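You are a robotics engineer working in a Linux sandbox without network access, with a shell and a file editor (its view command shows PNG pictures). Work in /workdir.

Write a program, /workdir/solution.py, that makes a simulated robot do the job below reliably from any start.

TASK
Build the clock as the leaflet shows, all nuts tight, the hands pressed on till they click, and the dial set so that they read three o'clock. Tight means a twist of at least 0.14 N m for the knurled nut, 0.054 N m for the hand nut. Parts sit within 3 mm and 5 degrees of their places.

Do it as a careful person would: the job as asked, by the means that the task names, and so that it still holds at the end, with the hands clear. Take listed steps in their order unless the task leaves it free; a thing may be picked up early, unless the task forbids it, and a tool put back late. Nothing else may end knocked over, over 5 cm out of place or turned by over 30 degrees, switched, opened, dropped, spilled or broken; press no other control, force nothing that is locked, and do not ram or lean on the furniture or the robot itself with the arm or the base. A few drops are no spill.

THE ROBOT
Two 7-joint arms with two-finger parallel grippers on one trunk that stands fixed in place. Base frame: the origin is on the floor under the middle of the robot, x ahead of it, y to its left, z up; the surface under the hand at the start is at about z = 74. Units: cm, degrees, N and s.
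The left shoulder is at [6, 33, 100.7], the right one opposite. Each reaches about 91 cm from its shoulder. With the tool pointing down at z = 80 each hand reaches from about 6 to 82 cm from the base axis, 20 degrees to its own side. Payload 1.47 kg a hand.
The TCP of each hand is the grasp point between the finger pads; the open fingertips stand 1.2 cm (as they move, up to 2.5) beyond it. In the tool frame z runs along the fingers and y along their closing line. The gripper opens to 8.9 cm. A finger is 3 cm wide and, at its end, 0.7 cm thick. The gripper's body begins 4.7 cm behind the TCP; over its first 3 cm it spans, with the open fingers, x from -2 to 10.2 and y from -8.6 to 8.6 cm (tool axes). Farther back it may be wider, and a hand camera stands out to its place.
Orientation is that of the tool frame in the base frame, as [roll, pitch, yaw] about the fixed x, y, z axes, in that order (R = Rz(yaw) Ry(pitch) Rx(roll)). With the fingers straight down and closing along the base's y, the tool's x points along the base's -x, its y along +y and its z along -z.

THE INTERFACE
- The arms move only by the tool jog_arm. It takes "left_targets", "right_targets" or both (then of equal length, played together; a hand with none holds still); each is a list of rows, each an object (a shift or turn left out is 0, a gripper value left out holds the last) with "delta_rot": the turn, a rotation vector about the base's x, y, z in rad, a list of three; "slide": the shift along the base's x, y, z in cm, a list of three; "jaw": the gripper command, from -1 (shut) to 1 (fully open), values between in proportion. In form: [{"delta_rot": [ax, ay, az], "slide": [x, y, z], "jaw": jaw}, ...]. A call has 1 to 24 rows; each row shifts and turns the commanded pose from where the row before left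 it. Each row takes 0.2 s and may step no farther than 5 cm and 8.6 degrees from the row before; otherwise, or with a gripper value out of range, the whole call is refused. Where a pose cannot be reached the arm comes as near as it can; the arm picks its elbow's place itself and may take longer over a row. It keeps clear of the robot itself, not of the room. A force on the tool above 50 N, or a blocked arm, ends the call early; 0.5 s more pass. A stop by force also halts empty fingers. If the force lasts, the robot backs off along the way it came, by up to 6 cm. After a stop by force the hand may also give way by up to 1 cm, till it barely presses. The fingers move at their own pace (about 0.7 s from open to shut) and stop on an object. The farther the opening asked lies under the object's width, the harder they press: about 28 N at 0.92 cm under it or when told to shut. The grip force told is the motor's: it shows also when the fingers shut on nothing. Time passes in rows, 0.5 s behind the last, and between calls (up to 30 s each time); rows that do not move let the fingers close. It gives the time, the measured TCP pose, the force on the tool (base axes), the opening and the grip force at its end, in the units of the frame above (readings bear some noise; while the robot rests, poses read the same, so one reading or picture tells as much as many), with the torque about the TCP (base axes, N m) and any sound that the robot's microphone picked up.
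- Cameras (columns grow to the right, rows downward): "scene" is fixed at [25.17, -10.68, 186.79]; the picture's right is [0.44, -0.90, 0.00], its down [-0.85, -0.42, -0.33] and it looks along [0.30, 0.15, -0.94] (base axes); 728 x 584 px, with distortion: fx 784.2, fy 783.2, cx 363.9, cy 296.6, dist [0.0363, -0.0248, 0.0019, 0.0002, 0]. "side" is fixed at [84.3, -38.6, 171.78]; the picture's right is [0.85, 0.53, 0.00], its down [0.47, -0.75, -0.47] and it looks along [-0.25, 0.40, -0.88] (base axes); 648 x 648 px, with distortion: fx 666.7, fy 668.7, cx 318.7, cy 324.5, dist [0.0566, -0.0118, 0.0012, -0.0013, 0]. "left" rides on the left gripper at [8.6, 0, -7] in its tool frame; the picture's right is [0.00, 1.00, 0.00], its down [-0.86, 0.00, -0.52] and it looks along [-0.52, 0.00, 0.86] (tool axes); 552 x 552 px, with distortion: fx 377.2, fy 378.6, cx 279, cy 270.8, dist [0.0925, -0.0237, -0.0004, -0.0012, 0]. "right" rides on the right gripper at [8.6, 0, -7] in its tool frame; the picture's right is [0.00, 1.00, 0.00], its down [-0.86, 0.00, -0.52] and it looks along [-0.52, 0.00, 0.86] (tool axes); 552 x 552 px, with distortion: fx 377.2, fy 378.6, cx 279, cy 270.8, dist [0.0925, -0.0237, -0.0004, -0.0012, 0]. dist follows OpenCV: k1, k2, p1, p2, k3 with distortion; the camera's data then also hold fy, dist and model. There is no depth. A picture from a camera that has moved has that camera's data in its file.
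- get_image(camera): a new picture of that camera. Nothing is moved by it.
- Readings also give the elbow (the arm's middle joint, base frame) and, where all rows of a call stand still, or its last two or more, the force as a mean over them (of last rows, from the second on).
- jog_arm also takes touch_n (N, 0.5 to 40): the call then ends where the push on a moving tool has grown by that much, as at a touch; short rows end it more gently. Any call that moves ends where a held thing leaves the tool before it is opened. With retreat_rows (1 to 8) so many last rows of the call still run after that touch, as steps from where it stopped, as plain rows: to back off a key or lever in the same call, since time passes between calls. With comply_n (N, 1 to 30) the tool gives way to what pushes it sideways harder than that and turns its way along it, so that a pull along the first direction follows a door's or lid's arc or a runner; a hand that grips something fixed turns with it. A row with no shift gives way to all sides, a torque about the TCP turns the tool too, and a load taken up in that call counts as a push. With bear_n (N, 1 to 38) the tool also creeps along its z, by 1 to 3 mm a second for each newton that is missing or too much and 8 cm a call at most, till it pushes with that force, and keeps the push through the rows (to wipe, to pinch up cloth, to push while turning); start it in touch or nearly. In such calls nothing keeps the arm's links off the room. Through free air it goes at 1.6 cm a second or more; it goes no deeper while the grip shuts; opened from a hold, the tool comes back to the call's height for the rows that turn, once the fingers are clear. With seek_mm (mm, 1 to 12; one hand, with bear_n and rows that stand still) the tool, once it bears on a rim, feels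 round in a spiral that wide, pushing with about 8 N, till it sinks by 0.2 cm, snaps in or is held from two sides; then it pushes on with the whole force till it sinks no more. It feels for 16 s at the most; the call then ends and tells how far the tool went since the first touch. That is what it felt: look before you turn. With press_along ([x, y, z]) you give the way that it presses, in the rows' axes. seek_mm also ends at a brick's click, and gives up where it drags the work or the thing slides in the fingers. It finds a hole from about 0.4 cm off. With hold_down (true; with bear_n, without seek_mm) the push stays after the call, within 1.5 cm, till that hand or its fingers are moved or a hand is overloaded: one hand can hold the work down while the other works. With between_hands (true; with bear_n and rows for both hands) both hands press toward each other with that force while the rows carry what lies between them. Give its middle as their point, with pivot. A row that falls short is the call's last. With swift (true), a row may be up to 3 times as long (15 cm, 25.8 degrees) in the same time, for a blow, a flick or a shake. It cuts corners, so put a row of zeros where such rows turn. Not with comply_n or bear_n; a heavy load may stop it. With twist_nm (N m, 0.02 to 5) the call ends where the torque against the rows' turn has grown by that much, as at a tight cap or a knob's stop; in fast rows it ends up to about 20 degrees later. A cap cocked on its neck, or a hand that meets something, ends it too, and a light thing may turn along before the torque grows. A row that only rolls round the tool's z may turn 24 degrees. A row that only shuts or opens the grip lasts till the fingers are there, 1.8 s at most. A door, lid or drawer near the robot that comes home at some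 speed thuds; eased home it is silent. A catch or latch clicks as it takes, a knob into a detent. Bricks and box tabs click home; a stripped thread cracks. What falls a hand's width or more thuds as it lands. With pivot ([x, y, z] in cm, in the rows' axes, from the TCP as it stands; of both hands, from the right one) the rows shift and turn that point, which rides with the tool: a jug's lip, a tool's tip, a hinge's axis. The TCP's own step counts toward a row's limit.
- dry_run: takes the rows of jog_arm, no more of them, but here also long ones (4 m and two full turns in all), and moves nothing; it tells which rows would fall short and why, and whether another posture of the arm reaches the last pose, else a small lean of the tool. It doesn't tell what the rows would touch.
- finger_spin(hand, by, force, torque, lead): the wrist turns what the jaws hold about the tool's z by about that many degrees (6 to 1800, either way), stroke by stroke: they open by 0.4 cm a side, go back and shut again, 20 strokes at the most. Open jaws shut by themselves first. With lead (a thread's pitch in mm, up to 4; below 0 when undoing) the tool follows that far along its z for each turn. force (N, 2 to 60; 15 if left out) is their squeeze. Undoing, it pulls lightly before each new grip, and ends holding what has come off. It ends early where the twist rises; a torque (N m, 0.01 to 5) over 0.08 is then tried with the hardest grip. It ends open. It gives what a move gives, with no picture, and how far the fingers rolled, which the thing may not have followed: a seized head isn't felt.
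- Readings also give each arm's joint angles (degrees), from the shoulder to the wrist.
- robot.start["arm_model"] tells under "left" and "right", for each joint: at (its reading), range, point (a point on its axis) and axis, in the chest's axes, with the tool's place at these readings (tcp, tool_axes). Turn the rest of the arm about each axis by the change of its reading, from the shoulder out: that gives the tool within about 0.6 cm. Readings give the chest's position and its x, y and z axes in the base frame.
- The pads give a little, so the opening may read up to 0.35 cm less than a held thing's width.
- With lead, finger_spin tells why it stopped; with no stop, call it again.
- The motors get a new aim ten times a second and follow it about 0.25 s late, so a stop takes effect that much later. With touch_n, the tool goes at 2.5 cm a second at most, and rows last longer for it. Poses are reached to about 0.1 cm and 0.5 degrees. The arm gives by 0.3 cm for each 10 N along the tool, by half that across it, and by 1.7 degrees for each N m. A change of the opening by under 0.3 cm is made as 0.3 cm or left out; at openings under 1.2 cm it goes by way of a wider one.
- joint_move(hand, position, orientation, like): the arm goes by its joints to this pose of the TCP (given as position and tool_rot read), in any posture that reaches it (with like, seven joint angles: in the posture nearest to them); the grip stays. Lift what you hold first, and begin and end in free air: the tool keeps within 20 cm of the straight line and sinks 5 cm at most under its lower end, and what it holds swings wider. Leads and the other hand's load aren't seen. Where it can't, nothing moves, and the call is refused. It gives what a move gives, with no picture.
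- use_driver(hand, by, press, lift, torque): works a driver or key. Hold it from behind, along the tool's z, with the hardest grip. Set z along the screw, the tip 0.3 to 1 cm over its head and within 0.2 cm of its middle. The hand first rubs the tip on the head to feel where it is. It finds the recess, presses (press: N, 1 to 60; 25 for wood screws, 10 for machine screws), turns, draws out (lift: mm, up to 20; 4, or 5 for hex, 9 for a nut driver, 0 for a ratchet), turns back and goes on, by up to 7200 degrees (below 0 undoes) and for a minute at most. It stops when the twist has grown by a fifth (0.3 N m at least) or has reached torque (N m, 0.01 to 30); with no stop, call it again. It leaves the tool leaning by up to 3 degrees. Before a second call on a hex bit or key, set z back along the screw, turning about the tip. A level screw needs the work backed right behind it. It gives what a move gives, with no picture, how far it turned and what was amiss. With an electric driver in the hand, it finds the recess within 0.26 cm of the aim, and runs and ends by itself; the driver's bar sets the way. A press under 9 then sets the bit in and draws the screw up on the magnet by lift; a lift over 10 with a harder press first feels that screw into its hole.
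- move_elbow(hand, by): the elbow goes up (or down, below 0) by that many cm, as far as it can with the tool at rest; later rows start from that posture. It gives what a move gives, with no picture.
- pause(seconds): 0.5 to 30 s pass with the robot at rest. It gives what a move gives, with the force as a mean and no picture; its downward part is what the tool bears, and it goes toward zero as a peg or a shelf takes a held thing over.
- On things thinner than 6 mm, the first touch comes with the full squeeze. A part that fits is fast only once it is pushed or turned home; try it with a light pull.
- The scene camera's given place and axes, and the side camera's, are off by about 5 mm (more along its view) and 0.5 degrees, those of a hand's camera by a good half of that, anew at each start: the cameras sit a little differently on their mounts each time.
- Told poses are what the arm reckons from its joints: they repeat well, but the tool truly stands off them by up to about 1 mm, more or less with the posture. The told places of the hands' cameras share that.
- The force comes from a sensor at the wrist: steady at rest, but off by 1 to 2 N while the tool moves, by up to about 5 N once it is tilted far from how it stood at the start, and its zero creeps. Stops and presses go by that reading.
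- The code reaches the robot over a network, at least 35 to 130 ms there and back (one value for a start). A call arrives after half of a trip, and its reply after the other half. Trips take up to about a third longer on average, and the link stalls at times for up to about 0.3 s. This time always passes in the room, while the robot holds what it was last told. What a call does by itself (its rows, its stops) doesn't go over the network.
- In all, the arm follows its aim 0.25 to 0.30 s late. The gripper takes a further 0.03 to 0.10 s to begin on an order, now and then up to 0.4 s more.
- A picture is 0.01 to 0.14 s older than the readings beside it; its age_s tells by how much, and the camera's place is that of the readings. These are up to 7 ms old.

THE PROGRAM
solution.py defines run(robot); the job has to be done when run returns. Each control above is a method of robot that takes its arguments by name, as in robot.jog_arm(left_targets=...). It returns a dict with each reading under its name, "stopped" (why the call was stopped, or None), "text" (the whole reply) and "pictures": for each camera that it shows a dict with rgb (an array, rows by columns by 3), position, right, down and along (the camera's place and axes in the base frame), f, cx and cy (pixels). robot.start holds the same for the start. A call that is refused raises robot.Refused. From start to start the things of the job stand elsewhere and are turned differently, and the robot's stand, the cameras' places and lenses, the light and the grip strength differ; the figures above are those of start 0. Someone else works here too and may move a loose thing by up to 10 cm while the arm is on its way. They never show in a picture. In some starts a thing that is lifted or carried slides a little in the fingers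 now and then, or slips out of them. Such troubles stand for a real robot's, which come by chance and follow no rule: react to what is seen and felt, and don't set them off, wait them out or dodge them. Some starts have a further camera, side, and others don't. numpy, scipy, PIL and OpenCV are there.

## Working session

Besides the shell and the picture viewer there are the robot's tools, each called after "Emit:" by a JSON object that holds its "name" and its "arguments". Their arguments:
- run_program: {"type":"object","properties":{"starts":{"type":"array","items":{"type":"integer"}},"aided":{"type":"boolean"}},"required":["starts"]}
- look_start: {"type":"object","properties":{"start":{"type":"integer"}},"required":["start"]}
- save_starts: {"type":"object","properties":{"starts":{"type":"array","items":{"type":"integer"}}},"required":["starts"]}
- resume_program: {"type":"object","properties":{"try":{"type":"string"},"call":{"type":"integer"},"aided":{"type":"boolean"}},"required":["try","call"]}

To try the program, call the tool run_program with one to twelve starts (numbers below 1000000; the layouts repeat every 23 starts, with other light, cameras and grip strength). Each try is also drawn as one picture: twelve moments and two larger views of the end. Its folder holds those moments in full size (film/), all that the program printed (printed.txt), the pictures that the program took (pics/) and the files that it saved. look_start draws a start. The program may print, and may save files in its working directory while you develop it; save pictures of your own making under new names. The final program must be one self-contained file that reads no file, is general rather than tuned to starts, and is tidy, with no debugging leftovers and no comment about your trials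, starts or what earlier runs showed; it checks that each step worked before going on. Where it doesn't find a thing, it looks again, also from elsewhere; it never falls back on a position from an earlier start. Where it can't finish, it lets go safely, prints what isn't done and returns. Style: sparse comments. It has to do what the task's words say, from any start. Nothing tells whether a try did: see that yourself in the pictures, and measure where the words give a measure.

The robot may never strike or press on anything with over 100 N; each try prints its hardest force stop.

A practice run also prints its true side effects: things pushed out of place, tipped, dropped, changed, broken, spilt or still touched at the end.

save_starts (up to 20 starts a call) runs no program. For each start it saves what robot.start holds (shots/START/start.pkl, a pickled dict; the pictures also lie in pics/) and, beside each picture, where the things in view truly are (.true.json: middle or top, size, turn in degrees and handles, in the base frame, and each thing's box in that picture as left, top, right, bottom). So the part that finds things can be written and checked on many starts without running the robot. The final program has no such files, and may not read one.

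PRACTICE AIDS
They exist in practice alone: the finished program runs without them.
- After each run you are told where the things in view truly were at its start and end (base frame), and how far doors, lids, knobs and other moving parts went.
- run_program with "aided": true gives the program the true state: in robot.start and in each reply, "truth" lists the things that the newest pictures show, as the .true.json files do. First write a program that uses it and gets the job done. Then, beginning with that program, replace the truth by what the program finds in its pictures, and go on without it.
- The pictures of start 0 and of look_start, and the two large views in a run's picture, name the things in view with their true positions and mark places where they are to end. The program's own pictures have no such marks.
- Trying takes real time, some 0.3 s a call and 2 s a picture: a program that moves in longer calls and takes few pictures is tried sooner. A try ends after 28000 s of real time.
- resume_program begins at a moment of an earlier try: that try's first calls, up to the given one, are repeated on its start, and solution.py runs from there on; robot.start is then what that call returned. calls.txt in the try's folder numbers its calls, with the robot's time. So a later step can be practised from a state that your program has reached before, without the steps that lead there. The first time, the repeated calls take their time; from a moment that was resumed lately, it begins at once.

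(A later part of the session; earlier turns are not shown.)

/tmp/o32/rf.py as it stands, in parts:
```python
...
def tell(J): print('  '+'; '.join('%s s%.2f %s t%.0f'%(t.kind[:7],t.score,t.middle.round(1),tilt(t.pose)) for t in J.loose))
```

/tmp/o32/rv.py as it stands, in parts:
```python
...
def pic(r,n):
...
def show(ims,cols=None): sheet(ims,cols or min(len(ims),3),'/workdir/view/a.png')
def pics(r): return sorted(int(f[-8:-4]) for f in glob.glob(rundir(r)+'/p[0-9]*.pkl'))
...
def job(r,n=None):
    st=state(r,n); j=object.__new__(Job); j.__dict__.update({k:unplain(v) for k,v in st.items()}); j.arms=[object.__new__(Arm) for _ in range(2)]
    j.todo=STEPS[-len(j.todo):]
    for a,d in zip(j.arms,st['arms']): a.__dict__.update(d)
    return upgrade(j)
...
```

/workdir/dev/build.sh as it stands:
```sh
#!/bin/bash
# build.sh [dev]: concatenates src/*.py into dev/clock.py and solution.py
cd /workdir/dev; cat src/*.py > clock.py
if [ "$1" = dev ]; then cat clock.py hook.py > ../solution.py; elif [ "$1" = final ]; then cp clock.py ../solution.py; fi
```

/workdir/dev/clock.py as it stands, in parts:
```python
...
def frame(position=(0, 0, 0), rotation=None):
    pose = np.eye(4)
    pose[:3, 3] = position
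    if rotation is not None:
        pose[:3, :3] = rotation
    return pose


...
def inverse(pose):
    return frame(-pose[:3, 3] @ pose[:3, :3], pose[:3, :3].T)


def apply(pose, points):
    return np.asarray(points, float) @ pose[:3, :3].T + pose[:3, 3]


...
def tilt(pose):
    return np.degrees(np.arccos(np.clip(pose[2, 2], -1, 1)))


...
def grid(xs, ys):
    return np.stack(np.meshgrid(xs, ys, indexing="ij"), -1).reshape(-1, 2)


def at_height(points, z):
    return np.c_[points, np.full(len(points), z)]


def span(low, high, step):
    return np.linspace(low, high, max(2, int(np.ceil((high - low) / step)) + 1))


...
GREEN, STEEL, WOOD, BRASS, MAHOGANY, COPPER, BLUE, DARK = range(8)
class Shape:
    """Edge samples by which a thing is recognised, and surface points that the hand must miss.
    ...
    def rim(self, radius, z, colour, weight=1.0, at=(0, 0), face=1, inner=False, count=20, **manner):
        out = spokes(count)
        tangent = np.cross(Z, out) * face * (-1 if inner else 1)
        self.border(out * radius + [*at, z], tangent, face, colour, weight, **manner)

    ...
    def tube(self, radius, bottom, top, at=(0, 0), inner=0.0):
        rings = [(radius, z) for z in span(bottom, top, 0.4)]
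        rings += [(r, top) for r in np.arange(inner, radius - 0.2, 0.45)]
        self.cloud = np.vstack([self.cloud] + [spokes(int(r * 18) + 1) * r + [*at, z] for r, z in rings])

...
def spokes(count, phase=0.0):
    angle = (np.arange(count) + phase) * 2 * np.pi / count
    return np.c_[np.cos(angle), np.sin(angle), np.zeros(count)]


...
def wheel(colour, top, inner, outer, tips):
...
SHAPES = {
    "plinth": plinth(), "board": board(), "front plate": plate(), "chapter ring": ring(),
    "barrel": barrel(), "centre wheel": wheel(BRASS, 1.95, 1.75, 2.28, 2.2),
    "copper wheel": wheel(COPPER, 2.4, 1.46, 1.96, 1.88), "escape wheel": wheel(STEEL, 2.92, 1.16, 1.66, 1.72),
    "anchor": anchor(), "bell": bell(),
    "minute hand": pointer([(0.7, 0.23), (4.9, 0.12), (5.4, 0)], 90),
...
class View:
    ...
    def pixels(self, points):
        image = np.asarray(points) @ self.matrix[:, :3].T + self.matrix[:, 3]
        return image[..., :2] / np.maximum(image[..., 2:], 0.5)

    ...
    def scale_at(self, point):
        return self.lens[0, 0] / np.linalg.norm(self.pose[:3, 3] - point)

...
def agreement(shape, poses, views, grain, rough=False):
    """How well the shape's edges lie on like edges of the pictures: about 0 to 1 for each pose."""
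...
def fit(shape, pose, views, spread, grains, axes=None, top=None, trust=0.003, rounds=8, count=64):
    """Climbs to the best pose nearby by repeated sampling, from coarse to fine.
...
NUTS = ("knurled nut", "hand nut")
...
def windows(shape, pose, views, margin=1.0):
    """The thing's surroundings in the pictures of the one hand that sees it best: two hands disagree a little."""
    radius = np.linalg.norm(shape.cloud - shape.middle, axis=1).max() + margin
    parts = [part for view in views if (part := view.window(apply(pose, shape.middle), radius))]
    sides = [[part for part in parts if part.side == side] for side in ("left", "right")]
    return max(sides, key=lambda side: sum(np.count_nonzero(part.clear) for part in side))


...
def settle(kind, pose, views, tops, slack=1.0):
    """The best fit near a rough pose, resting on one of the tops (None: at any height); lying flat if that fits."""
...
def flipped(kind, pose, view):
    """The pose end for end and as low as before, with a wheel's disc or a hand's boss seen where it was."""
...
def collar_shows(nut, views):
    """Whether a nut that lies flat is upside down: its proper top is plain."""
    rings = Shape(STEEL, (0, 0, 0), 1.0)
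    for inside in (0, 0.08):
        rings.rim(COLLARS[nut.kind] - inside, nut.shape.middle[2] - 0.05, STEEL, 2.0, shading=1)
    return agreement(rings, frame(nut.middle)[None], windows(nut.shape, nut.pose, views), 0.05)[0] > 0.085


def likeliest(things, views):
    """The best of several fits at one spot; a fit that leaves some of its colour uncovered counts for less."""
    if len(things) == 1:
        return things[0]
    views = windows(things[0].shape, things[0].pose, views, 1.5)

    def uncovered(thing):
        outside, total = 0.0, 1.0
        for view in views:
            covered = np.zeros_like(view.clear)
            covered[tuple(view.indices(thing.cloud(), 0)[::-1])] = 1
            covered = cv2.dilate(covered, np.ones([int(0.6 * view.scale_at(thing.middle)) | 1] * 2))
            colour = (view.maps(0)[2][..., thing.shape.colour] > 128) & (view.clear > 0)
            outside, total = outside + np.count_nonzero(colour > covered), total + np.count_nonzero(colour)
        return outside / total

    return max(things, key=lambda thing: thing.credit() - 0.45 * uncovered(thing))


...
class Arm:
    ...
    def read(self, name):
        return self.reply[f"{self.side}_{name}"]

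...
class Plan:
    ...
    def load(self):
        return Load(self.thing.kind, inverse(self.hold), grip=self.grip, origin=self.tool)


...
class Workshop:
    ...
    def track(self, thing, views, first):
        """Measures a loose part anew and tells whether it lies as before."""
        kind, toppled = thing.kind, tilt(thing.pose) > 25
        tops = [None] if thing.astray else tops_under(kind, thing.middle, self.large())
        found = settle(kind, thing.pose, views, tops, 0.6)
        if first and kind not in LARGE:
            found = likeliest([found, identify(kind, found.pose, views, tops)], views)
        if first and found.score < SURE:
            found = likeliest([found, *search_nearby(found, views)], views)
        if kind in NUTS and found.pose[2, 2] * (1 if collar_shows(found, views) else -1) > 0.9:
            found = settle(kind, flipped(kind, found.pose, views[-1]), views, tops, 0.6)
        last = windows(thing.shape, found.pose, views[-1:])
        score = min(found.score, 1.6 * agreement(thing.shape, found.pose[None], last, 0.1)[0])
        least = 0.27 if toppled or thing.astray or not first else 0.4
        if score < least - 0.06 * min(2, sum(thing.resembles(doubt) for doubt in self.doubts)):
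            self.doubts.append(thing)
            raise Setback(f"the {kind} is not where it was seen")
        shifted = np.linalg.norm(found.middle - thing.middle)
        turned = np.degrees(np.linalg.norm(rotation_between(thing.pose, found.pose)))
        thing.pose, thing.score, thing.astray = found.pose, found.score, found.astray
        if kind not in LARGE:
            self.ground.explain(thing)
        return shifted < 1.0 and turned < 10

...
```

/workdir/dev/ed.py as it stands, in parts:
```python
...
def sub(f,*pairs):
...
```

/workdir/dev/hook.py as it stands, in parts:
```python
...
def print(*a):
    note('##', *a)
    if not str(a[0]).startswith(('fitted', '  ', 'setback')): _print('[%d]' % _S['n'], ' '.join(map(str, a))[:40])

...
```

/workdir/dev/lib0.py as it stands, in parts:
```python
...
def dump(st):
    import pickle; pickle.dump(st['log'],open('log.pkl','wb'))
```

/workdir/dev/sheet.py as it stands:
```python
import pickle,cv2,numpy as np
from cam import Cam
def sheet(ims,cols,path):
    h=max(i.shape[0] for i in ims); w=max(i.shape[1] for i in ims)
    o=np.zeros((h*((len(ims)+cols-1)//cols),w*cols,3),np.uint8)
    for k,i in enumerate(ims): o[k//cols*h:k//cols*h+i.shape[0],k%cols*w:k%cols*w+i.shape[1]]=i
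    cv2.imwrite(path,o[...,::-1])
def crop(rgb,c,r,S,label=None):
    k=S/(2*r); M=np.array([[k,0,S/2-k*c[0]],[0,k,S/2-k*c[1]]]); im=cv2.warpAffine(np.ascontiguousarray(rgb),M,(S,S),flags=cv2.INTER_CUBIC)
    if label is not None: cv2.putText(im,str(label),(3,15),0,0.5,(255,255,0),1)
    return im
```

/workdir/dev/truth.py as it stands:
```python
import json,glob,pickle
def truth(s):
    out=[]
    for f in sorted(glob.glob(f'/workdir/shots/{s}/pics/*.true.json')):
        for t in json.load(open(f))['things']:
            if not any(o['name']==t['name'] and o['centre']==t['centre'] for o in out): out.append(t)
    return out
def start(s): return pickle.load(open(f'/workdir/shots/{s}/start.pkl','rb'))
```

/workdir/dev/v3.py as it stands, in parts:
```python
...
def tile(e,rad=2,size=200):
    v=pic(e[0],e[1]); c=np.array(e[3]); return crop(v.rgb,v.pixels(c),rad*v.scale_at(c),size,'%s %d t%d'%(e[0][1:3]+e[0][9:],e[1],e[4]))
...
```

```bash
cd /workdir/dev; sed -n '1041,1056p' ../runs/035_start225/trace.txt | cut -c1-120; sed -n '1201,1228p' ../runs/035_start227/trace.txt | grep pic; cat > x3.py <<'E'
from rv import *
ims=[]
for r,ns,kind in (('035_start225',None,'copper wheel'),('035_start227',None,'centre wheel')):
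    lo,hi=(725,734) if '225' in r else (838,858)
    ns=[n for n in pics(r) if lo<n<=hi]
    for n in ns[:4]:
        v=pic(r,n); t=[t for t in v.T if t['kind']==kind][0]
        c=v.pixels(np.array(t['centre'])); rad=v.scale_at(np.array(t['centre']))*4
        ims.append(crop(v.rgb,c,rad,300,f'{r[-3:]} {n}'))
show(ims,4)
E
OMP_NUM_THREADS=1 python x3.py
```

```text
=== RECOVER copper wheel [59, 125, 180] call 725
plan_pick(0.1s): cost 2.7 right direct True w1.2+1.5 pitch 0 lean 0
   .726 1302s joint r0  p[ 57.02 -42.15  97.04] F[-0.6  0.  -0.2] w8.89 J[-11, 9, 1, 105, 0, 66, 5]  
   .727 1305s jog_a r6  p[ 57.07 -42.03  90.3 ] F[-0.6 -0.1 -0.1] w8.89 J[-11, 13, 1, 112, -1, 55, 6]  
   .728 pic right
track(0.1s): True s0.54 copper wheel at [ 57.17 -42.05  74.  ] y0 t0 | err [0.27 0.15 0.  ] y0.0 true tilt 180 foot 74.0
   .729 1306s jog_a r5  p[ 57.1  -42.11  83.72] F[-0.7 -0.1 -0.2] w2.69 J[-11, 19, 1, 115, 0, 46, 5]  
   .730 pic right
track(0.0s): True s0.53 copper wheel at [ 57.18 -42.08  74.  ] y0 t0 | err [0.28 0.12 0.  ] y0.0 true tilt 180 foot 74.0
   .731 1308s jog_a r2  p[ 57.02 -42.2   82.8 ] F[-0.5  0.1 -0.3] w2.69 J[-12, 20, 1, 116, 0, 44, 4]  
   .732 1310s jog_a r9 {'touch_n': 7} p[ 57.2  -41.96  79.27] F[-0.5 -0.2 -0.2] w2.69 J[-11, 24, 1, 117, -1, 39, 6]  
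   .733 1311s jog_a r1  p[ 57.2  -41.97  79.28] F[-0.7 -0.4 -0.1] w1.23 J[-11, 24, 1, 117, -1, 39, 6]  
   .734 pic right
gauge(0.0s): s0.51 inhand [-0.2   0.01  5.26] lean 0.0 copper wheel at [ 57.08 -41.93  73.98] y0 t0 | err [ 0.08  0.09 -
   .735 1313s jog_a r6 {'touch_n': 8} p[ 57.23 -42.01  82.26] F[-0.7 -0.1 -0.5] w1.23 J[-11, 20, 1, 116, -1, 43, 6]  
## READY 179
plan_pick(2.3s): cost 31.6 right direct False w4.4+1.5 pitch 150 lean 30
   .842 pic right
   .844 pic right
plan_pick(0.3s): cost 1.1 right direct True w1.2+1.5 pitch 0 lean 12
   .849 pic right
   .851 pic right
   .853 pic right
   .857 pic right
```

View /workdir/view/a.png

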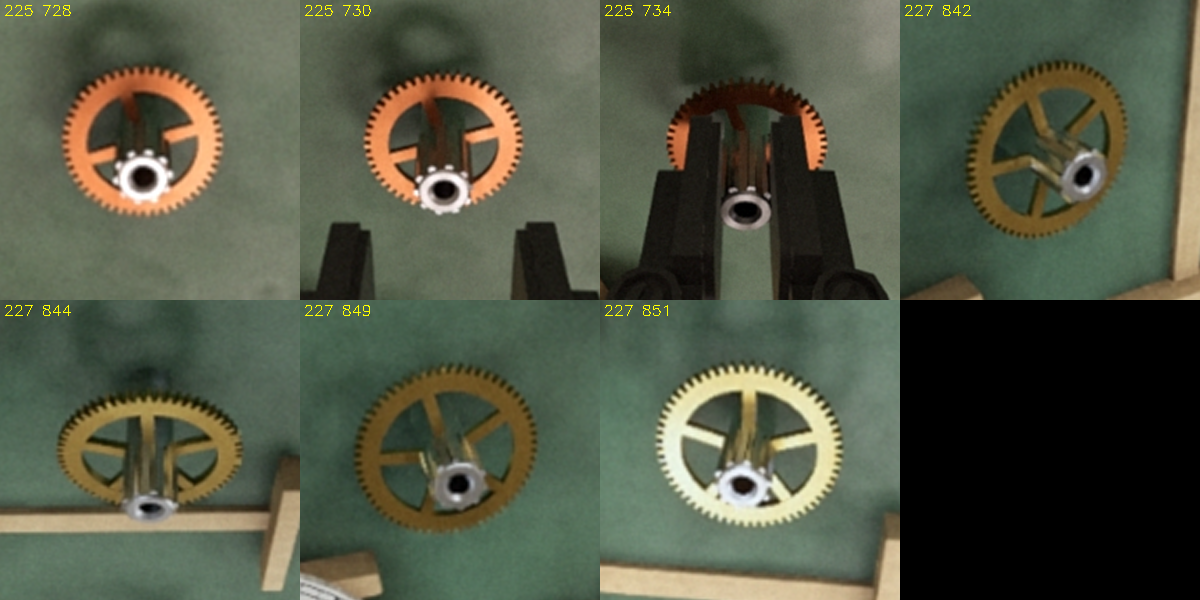

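```bash
cd /workdir/dev; cat > x4.py <<'E'
# collect close views of the three pinion wheels standing on an end, from all hooked runs
from rv import *
import re
out=[]
for d in sorted(glob.glob('/workdir/runs/0*_start*')):
    if not os.path.exists(d+'/trace.txt') or not glob.glob(d+'/p[0-9]*.pkl') or not glob.glob(d+'/state*.pkl'): continue
    r=os.path.basename(d); L=open(d+'/trace.txt').read().split('\n'); last=[]
    for l in L:
        if m:=re.match(r'   \.(\d+) pic',l): last.append(int(m[1]))
        if m:=re.match(r'(track|gauge)\S+ (?:True|False)? ?s([\d.]+) .*?(centre wheel|copper wheel|escape wheel) at \[(.*?)\] y(\S+) t(\d+) \| err \[(.*?)\] y\S+ true tilt (\d+)',l):
            tt=int(m[8])
            if (tt<12 or tt>168): out.append((r,last[-1],m[1],m[3],np.array(m[4].split(),float),int(m[6]),tt,np.array(m[7].split(),float)))
pickle.dump(out,open('ends.pkl','wb'))
from collections import Counter
print(Counter((o[2],o[3],o[6]>90) for o in out))
for o in out:
    if o[6]>90: print(o)
E
OMP_NUM_THREADS=1 python x4.py
```

```text
Counter({('track', 'escape wheel', False): 186, ('track', 'centre wheel', False): 182, ('track', 'copper wheel', False): 174, ('gauge', 'escape wheel', False): 92, ('gauge', 'centre wheel', False): 88, ('gauge', 'copper wheel', False): 83, ('track', 'centre wheel', True): 3, ('track', 'copper wheel', True): 2, ('track', 'escape wheel', True): 2, ('gauge', 'copper wheel', True): 1, ('gauge', 'centre wheel', True): 1})
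('035_start225', 728, 'track', 'copper wheel', array([ 57.17, -42.05,  74.  ]), 0, 180, array([0.27, 0.15, 0.  ]))
('035_start225', 730, 'track', 'copper wheel', array([ 57.18, -42.08,  74.  ]), 0, 180, array([0.28, 0.12, 0.  ]))
('035_start225', 734, 'gauge', 'copper wheel', array([ 57.08, -41.93,  73.98]), 0, 179, array([ 0.08,  0.09, -0.02]))
('035_start226', 707, 'track', 'escape wheel', array([33.  , -6.15, 78.2 ]), 180, 180, array([0.11, 0.05, 0.  ]))
('035_start226', 709, 'track', 'escape wheel', array([32.98, -6.12, 78.2 ]), 180, 180, array([0.09, 0.08, 0.  ]))
('035_start227', 844, 'track', 'centre wheel', array([ 56.56, -29.85,  74.12]), 12, 180, array([-0.05,  0.06,  0.08]))
('035_start227', 851, 'track', 'centre wheel', array([ 56.75, -29.86,  74.09]), 8, 180, array([0.  , 0.06, 0.07]))
('035_start227', 853, 'track', 'centre wheel', array([ 56.69, -29.91,  74.09]), 9, 180, array([-0.02,  0.06,  0.06]))
('035_start227', 857, 'gauge', 'centre wheel', array([ 55.86, -29.83,  74.26]), 19, 175, array([-0.39, -0.09,  0.15]))
```

```bash
cd /workdir/dev; cat > x5.py <<'E'
from rv import *
out=pickle.load(open('ends.pkl','rb'))
end=Shape(STEEL,(0,0,0),0.8); end.rim(0.615,0,STEEL,0.8,count=12); end.rim(0.27,0,DARK,1.6,count=8)
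ims=[]
sel=[o for o in out if o[6]>90]+[o for o in out if o[6]<90 and o[2]=='track'][::80]
for r,n,what,kind,p,t,tt,err in sel:
    v=pic(r,n); T=[t for t in v.T if t['kind']==kind][0]
    top=frame(np.array(T['centre'])+err*[1,1,0]+2.1*Z)
    pose,s=fit(end,top,windows(end,top,[v]),(0.2,0.2,0,0,0,0),(0.2,0.1,0.05))
    g=grid(span(-1.3,1.3,2.6/199),span(-1.3,1.3,2.6/199))
    uv=v.pixels(apply(pose,at_height(g,0))).astype(np.float32).reshape(200,200,2)
    im=cv2.remap(v.rgb,uv,None,cv2.INTER_CUBIC)
    cv2.putText(im,f'{kind[:6]} {n} t{tt} {v.scale_at(top[:3,3]):.0f}',(2,12),0,0.4,(255,255,0),1)
    ims.append(im)
show(ims,6)
E
OMP_NUM_THREADS=1 python x5.py
```

```text
Traceback (most recent call last):
  File "/workdir/dev/x5.py", line 9, in <module>
    pose,s=fit(end,top,windows(end,top,[v]),(0.2,0.2,0,0,0,0),(0.2,0.1,0.05))
                       ~~~~~~~^^^^^^^^^^^^^
  File "/workdir/dev/clock.py", line 808, in windows
    radius = np.linalg.norm(shape.cloud - shape.middle, axis=1).max() + margin
             ~~~~~~~~~~~~~~~~~~~~~~~~~~~~~~~~~~~~~~~~~~~~~~~~~~~~~~^^
ValueError: zero-size array to reduction operation maximum which has no identity
```

View /workdir/view/a.png

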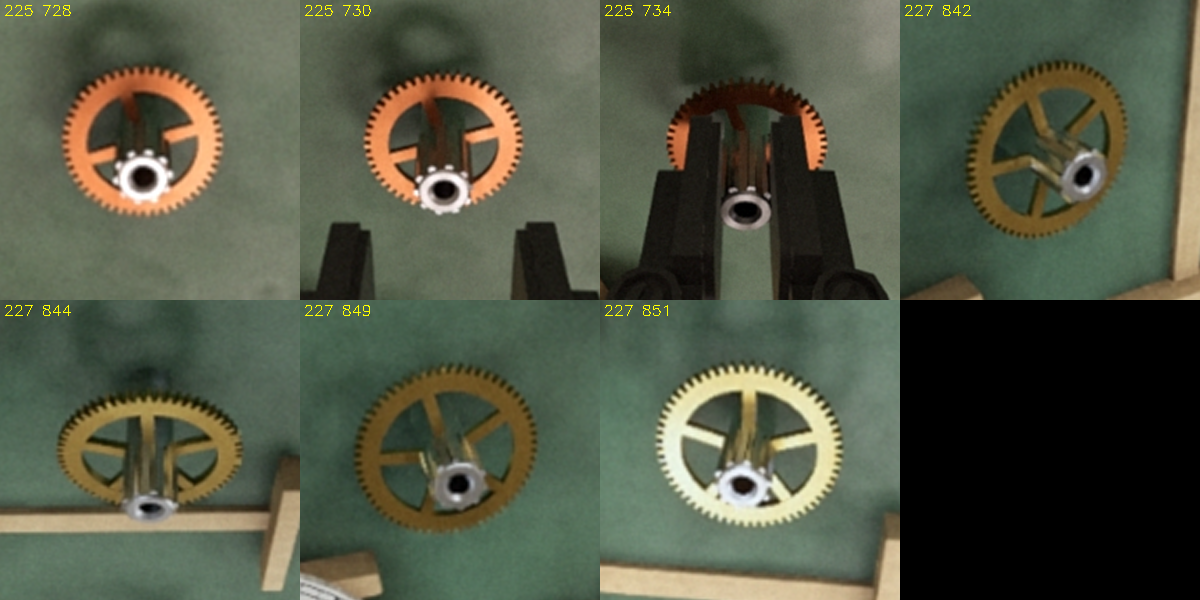

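```bash
cd /workdir/dev; sed -i 's/end.rim(0.27,0,DARK,1.6,count=8)/end.rim(0.27,0,DARK,1.6,count=8); end.tube(0.8,-0.1,0)/' x5.py; OMP_NUM_THREADS=1 python x5.py
```

```text
(no output)
```

View /workdir/view/a.png

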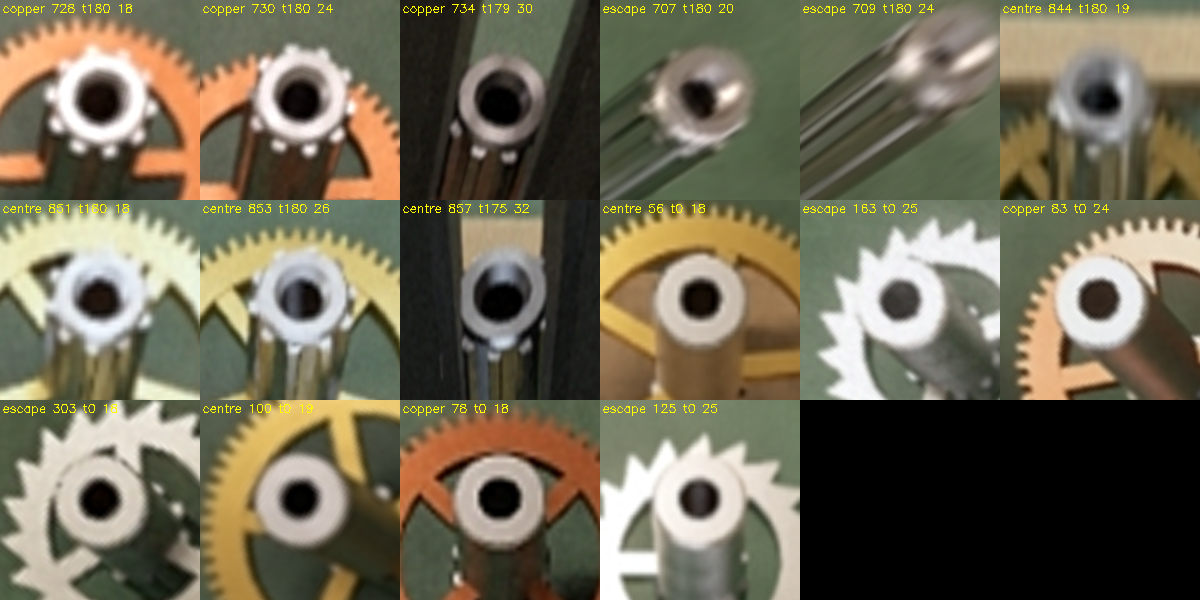

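```bash
cd /workdir/dev; cat > x6.py <<'E'
from rv import *
out=pickle.load(open('ends.pkl','rb'))
res=[]
for r,n,what,kind,p,t,tt,err in out:
    if what!='track': continue
    try: v=pic(r,n)
    except Exception as e: continue
    sh=SHAPES[kind]
    foot=np.array([p[0],p[1],p[2] if t<90 else p[2]-4.2])
    if tt>90:
        T=[t for t in v.T if t['kind']==kind][0]; foot=np.array(T['centre'])+err*[1,1,0]-2.1*Z
    th=settle(kind,frame(foot),[v],[None] if foot[2]>75.3 else [round(foot[2])],0.6)
    w=windows(sh,th.pose,[v])
    if not w: continue
    w=w[0]; w.levels={}; w.rgb=w.rgb.copy(); w.clear=w.clear.copy()
    res.append((r,n,kind,tt,th,w))
pickle.dump(res,open('ends2.pkl','wb')); print(len(res))
E
OMP_NUM_THREADS=1 timeout 560 python x6.py
cat > x7.py <<'E'
from rv import *
res=pickle.load(open('ends2.pkl','rb'))
def stat(th,v,rs,zs,k=10,lim=0.0):
    out=spokes(120); eye=apply(inverse(th.pose),v.pose[:3,3]); facing=np.maximum(0,out@eye/np.hypot(*eye[:2])+lim)
    pts=np.array([out*r+z*Z for r,z in zip(rs,zs)])
    sh=np.log(cv2.remap(v.rgb,v.pixels(apply(th.pose,pts)).astype(np.float32),None,cv2.INTER_LINEAR).mean(2)+8)
    sh=sh-cv2.blur(np.tile(sh,3),(13,1))[:,120:240]
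    return np.abs((sh*facing)@(out@(1,1j,0))**k)/facing.sum()
for name,rs,zs in (('tips',[.7]*4,[4.12,4.05,3.98,3.9]),('shaft',[.68]*5,[3.8,3.65,3.5,3.35,3.2]),('all',[.7]*8,np.linspace(4.1,3.3,8))):
  for agg in (np.max,np.mean):
    S=np.array([agg(stat(th,w,rs,zs)) for r,n,kind,tt,th,w in res]); up=np.array([x[3]<90 for x in res])
    print(name,agg.__name__,'up pct',np.percentile(S[up],[50,90,99,100]).round(3).tolist(),'down',S[~up].round(3).tolist())
print([(x[1],round(x[4].score,2),round(tilt(x[4].pose))) for x in res if x[3]>90])
E
OMP_NUM_THREADS=1 python x7.py
```

```text
549
tips max up pct [0.025, 0.041, 0.075, 0.154] down [0.21, 0.141, 0.075, 0.082, 0.062, 0.08, 0.126]
tips mean up pct [0.019, 0.036, 0.067, 0.146] down [0.086, 0.062, 0.061, 0.073, 0.046, 0.06, 0.09]
shaft max up pct [0.028, 0.052, 0.09, 0.181] down [0.035, 0.036, 0.041, 0.072, 0.034, 0.066, 0.043]
shaft mean up pct [0.019, 0.032, 0.051, 0.167] down [0.02, 0.028, 0.036, 0.059, 0.021, 0.06, 0.033]
all max up pct [0.034, 0.053, 0.098, 0.188] down [0.174, 0.1, 0.071, 0.082, 0.058, 0.067, 0.115]
all mean up pct [0.021, 0.033, 0.061, 0.165] down [0.044, 0.041, 0.047, 0.065, 0.033, 0.06, 0.057]
[(728, 0.54, 0), (730, 0.49, 0), (707, 0.32, 8), (709, 0.09, 0), (844, 0.37, 15), (851, 0.54, 10), (853, 0.41, 10)]
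```

```bash
cd /workdir/dev; cat > x7.py <<'E'
from rv import *
res=pickle.load(open('ends2.pkl','rb'))
end=Shape(STEEL,(0,0,0),0.8); end.rim(0.615,0,STEEL,0.8,count=12); end.rim(0.27,0,DARK,1.6,count=8); end.tube(0.8,-0.1,0)
def stat(pose,v,rs,zs,k=10,lim=0.0):
    out=spokes(120); eye=apply(inverse(pose),v.pose[:3,3]); facing=np.maximum(0,out@eye/np.hypot(*eye[:2])+lim)
    pts=np.array([out*r+z*Z for r,z in zip(rs,zs)])
    sh=np.log(cv2.remap(v.rgb,v.pixels(apply(pose,pts)).astype(np.float32),None,cv2.INTER_LINEAR).mean(2)+8)
    sh=sh-cv2.blur(np.tile(sh,3),(13,1))[:,120:240]
    return np.abs((sh*facing)@(out@(1,1j,0))**k)/facing.sum()
P=[]
for r,n,kind,tt,th,w in res:
    top=frame(apply(th.pose,4.2*Z))
    if n in (707,709) and tt>90:
        v=pic(r,n); T=[t for t in v.T if t['kind']==kind][0]; top=frame(np.array(T['centre'])+(.1,.06,2.1))
    P.append(fit(end,top,[w],(0.15,0.15,0,0,0,0),(0.1,0.05)))
pickle.dump(P,open('ends3.pkl','wb'))
up=np.array([x[3]<90 for x in res]); es=np.array([p[1] for p in P]); print('end score',np.percentile(es[up],[0,1,10,50]),es[~up])
for name,rs,zs in (('tips',[.71]*3,[-.1,-.17,-.24]),('tips2',[.68]*3,[-.1,-.17,-.24]),('shaft',[.68]*5,-np.linspace(.4,1,5)),('all',[.7]*8,-np.linspace(.1,.9,8))):
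  for agg in (np.max,np.mean):
    S=np.array([agg(stat(p[0],x[5],rs,zs)) for p,x in zip(P,res)])
    print(name,agg.__name__,'up pct',np.percentile(S[up],[50,90,99,100]).round(3).tolist(),'down',S[~up].round(3).tolist())
for rr in (.38,.42,.46):
    sink=Shape(STEEL,(0,0,0),0.8); sink.rim(rr,0,STEEL,2.0,shading=1)
    S=np.array([agreement(sink,p[0][None],[x[5]],0.05)[0] for p,x in zip(P,res)])
    print('sink',rr,'up pct',np.percentile(S[up],[50,90,99,100]).round(3).tolist(),'down',S[~up].round(3).tolist())
E
OMP_NUM_THREADS=1 python x7.py
```

```text
end score [0.2  0.63 0.69 0.79] [0.73 0.69 0.72 0.28 0.61 0.66 0.65]
tips max up pct [0.024, 0.043, 0.072, 0.134] down [0.274, 0.126, 0.077, 0.069, 0.073, 0.054, 0.121]
tips mean up pct [0.02, 0.04, 0.065, 0.129] down [0.164, 0.068, 0.069, 0.065, 0.06, 0.043, 0.105]
tips2 max up pct [0.02, 0.035, 0.061, 0.098] down [0.331, 0.208, 0.069, 0.048, 0.075, 0.079, 0.124]
tips2 mean up pct [0.017, 0.031, 0.056, 0.091] down [0.233, 0.09, 0.066, 0.043, 0.055, 0.059, 0.1]
shaft max up pct [0.028, 0.052, 0.083, 0.163] down [0.052, 0.038, 0.044, 0.053, 0.04, 0.069, 0.06]
shaft mean up pct [0.019, 0.032, 0.05, 0.142] down [0.022, 0.028, 0.036, 0.044, 0.024, 0.047, 0.038]
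all max up pct [0.034, 0.054, 0.097, 0.173] down [0.299, 0.154, 0.076, 0.056, 0.075, 0.067, 0.123]
all mean up pct [0.021, 0.033, 0.061, 0.147] down [0.073, 0.046, 0.049, 0.051, 0.043, 0.05, 0.056]
sink 0.38 up pct [0.072, 0.112, 0.164, 0.406] down [0.583, 0.35, 0.169, 0.03, 0.191, 0.268, 0.198]
sink 0.42 up pct [0.009, 0.023, 0.09, 0.301] down [0.341, 0.298, 0.094, 0.034, 0.155, 0.138, 0.143]
sink 0.46 up pct [0.031, 0.07, 0.126, 0.236] down [0.168, 0.311, 0.051, 0.067, 0.169, 0.136, 0.171]
```

```bash
cd /workdir/dev; cat > x8.py <<'E'
from rv import *
res=pickle.load(open('ends2.pkl','rb')); P=pickle.load(open('ends3.pkl','rb'))
up=np.array([x[3]<90 for x in res])
sink=Shape(STEEL,(0,0,0),0.8); sink.rim(.42,0,STEEL,2.0,shading=1)
S=np.array([agreement(sink,p[0][None],[x[5]],0.05)[0] for p,x in zip(P,res)])
ims=[]
for i in [i for i in np.argsort(-S) if up[i]][:12]:
    v=res[i][5]; g=grid(span(-1.3,1.3,2.6/199),span(-1.3,1.3,2.6/199))
    uv=v.pixels(apply(P[i][0],at_height(g,0))).astype(np.float32).reshape(200,200,2)
    im=cv2.remap(v.rgb,uv,None,cv2.INTER_CUBIC)
    cv2.putText(im,f'{res[i][0][:3]}{res[i][0][9:]} {res[i][1]} s{S[i]:.2f} e{P[i][1]:.2f}',(2,12),0,0.4,(255,255,0),1); ims.append(im)
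show(ims,6)
E
OMP_NUM_THREADS=1 python x8.py
```

```text
(no output)
```

View /workdir/view/a.png

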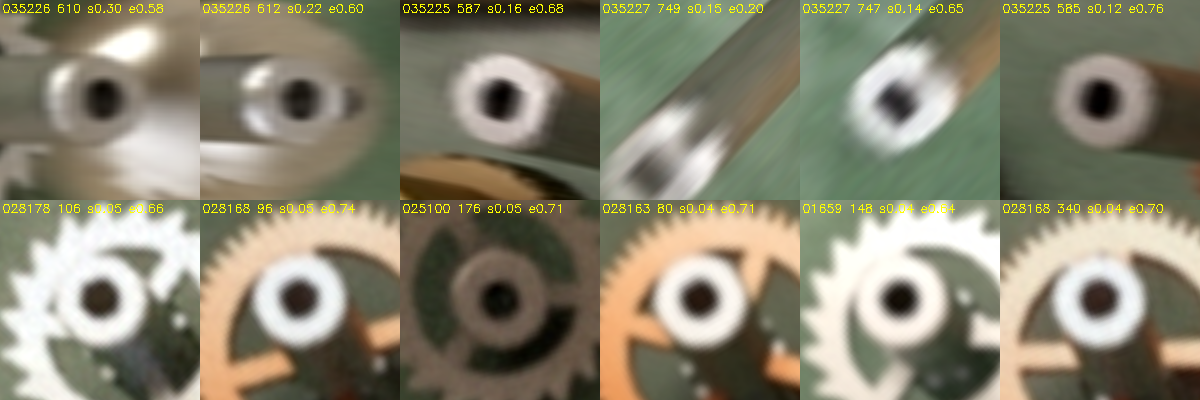

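```bash
cd /workdir/dev; cat ed.py; cat > x9.py <<'E'
from rv import *
res=pickle.load(open('ends2.pkl','rb')); P=pickle.load(open('ends3.pkl','rb'))
up=np.array([x[3]<90 for x in res])
sink=Shape(STEEL,(0,0,0),0.8); sink.rim(.42,0,STEEL,2.0,shading=1)
S=np.array([agreement(sink,p[0][None],[x[5]],0.05)[0] for p,x in zip(P,res)])
D=np.array([x[5].pose[:3,3]-p[0][:3,3] for p,x in zip(P,res)]); A=np.degrees(np.arccos(D[:,2]/np.linalg.norm(D,axis=1)))
print('up', [(round(A[i]),round(S[i],2)) for i in np.argsort(-A) if up[i]][:25])
print('down',[(round(a),round(s,2)) for a,s in zip(A[~up],S[~up])])
print(np.percentile(A[up],[1,10,50,90]))
E
OMP_NUM_THREADS=1 python x9.py
```

```text
import sys
def sub(f,*pairs):
    p='/workdir/dev/'+(f if '.' in f else 'src/'+{'a':'a_base','b':'b_shapes','c':'c_vision','d':'d_find','e':'e_arm','f':'f_plan','g':'g_job'}[f]+'.py'); s=open(p).read()
    for a,b in zip(pairs[::2],pairs[1::2]):
        if isinstance(a,tuple):
            i=s.index(a[0]); j=s.index(a[1],i+1) if a[1] else len(s); s=s[:i]+b+s[j:]
        else:
            assert s.count(a)==1,(s.count(a),a); s=s.replace(a,b)
    open(p,'w').write(s)
up [(81, np.float64(0.15)), (72, np.float64(0.16)), (72, np.float64(0.14)), (70, np.float64(0.22)), (62, np.float64(0.12)), (61, np.float64(0.3)), (36, np.float64(0.01)), (36, np.float64(-0.0)), (36, np.float64(0.0)), (36, np.float64(0.0)), (36, np.float64(0.0)), (35, np.float64(0.0)), (35, np.float64(0.0)), (35, np.float64(0.0)), (35, np.float64(0.0)), (35, np.float64(-0.0)), (35, np.float64(0.0)), (35, np.float64(0.0)), (35, np.float64(0.0)), (35, np.float64(0.0)), (35, np.float64(0.01)), (35, np.float64(0.0)), (35, np.float64(0.01)), (35, np.float64(0.0)), (35, np.float64(0.01))]
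down [(25, np.float64(0.34)), (36, np.float64(0.3)), (62, np.float64(0.09)), (77, np.float64(0.03)), (57, np.float64(0.15)), (35, np.float64(0.14)), (41, np.float64(0.14))]
[ 4.99 15.76 24.56 34.75]
```

```bash
cd /workdir/dev; python - <<'E'
from ed import sub
sub('d','''def likeliest(things, views):''','''def countersunk(wheel, views, believed):
    """Whether a wheel that stands on an end is upside down: the bore is countersunk at the foot. Only steep views tell."""
    end, sink = Shape(STEEL, (0, 0, 0), 0.8), Shape(STEEL, (0, 0, 0), 0.8)
    end.rim(0.615, 0, STEEL, 0.8, count=12)
    end.rim(0.27, 0, DARK, 1.6, count=8)
    sink.rim(0.42, 0, STEEL, 2.0, shading=1)
    top = apply(wheel.pose, 4.2 * Z * (wheel.pose[2, 2] > 0))
    marks = [agreement(sink, fit(end, frame(top), [view], (0.15, 0.15, 0, 0, 0, 0), (0.1, 0.05))[0][None], [view], 0.05)[0]
             for view in windows(wheel.shape, wheel.pose, views)
             if view.pose[2, 3] - top[2] > 0.67 * np.linalg.norm(view.pose[:3, 3] - top)]
    return max(marks) > 0.09 if marks else believed


def likeliest(things, views):''')
sub('g','''        if kind in NUTS and found.pose[2, 2] * (1 if collar_shows(found, views) else -1) > 0.9:
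            found = settle(kind, flipped(kind, found.pose, views[-1]), views, tops, 0.6)
''','''        if abs(found.pose[2, 2]) > 0.9 and (kind in NUTS or "wheel" in kind and kind in self.handled):
            foot_up = collar_shows(found, views) if kind in NUTS else countersunk(found, views, tilt(thing.pose) > 90)
            if foot_up == (found.pose[2, 2] > 0):
                found = settle(kind, flipped(kind, found.pose, views[-1]), views, tops, 0.6)
''')
E
./build.sh; cat > x10.py <<'E'
from rv import *
for r,n0,kind,seqs in (('035_start225',725,'copper wheel',[[728],[728,730]]),('035_start227',838,'centre wheel',[[842,844],[849,851],[849,851,853]]),('035_start226',700,'escape wheel',[[707],[707,709]])):
    for k,ns in enumerate(seqs):
        j=job(r,n0+5); th=[t for t in j.loose if t.kind==kind][0]; V=[pic(r,n) for n in ns]
        if k and len(ns)>len(seqs[k-1]): th.pose=last
        t0=tilt(th.pose)
        try: o=j.track(th,V,not(k and len(ns)>len(seqs[k-1])))
        except Setback as e: o=e
        last=th.pose; T=[t for t in V[-1].T if t['kind']==kind][0]
        print(r,ns,kind in j.handled,'was',round(t0),'->',o,round(th.score,2),round(tilt(th.pose)),apply(th.pose,2.1*Z)-T['centre'])
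E
OMP_NUM_THREADS=1 python x10.py
```

```text
035_start225 [728] True was 0 -> False 0.54 180 [0.22 0.15 0.  ]
035_start225 [728, 730] True was 180 -> True 0.5 180 [0.2  0.15 0.  ]
035_start227 [842, 844] True was 180 -> True 0.47 180 [ 0.23 -0.06  0.  ]
035_start227 [849, 851] True was 180 -> True 0.57 180 [ 0.2  -0.07  0.  ]
035_start227 [849, 851, 853] True was 180 -> True 0.51 180 [ 0.21 -0.06  0.  ]
035_start226 [707] True was 180 -> True 0.56 180 [0.06 0.1  0.  ]
035_start226 [707, 709] True was 180 -> True 0.51 180 [0.03 0.14 0.  ]
```

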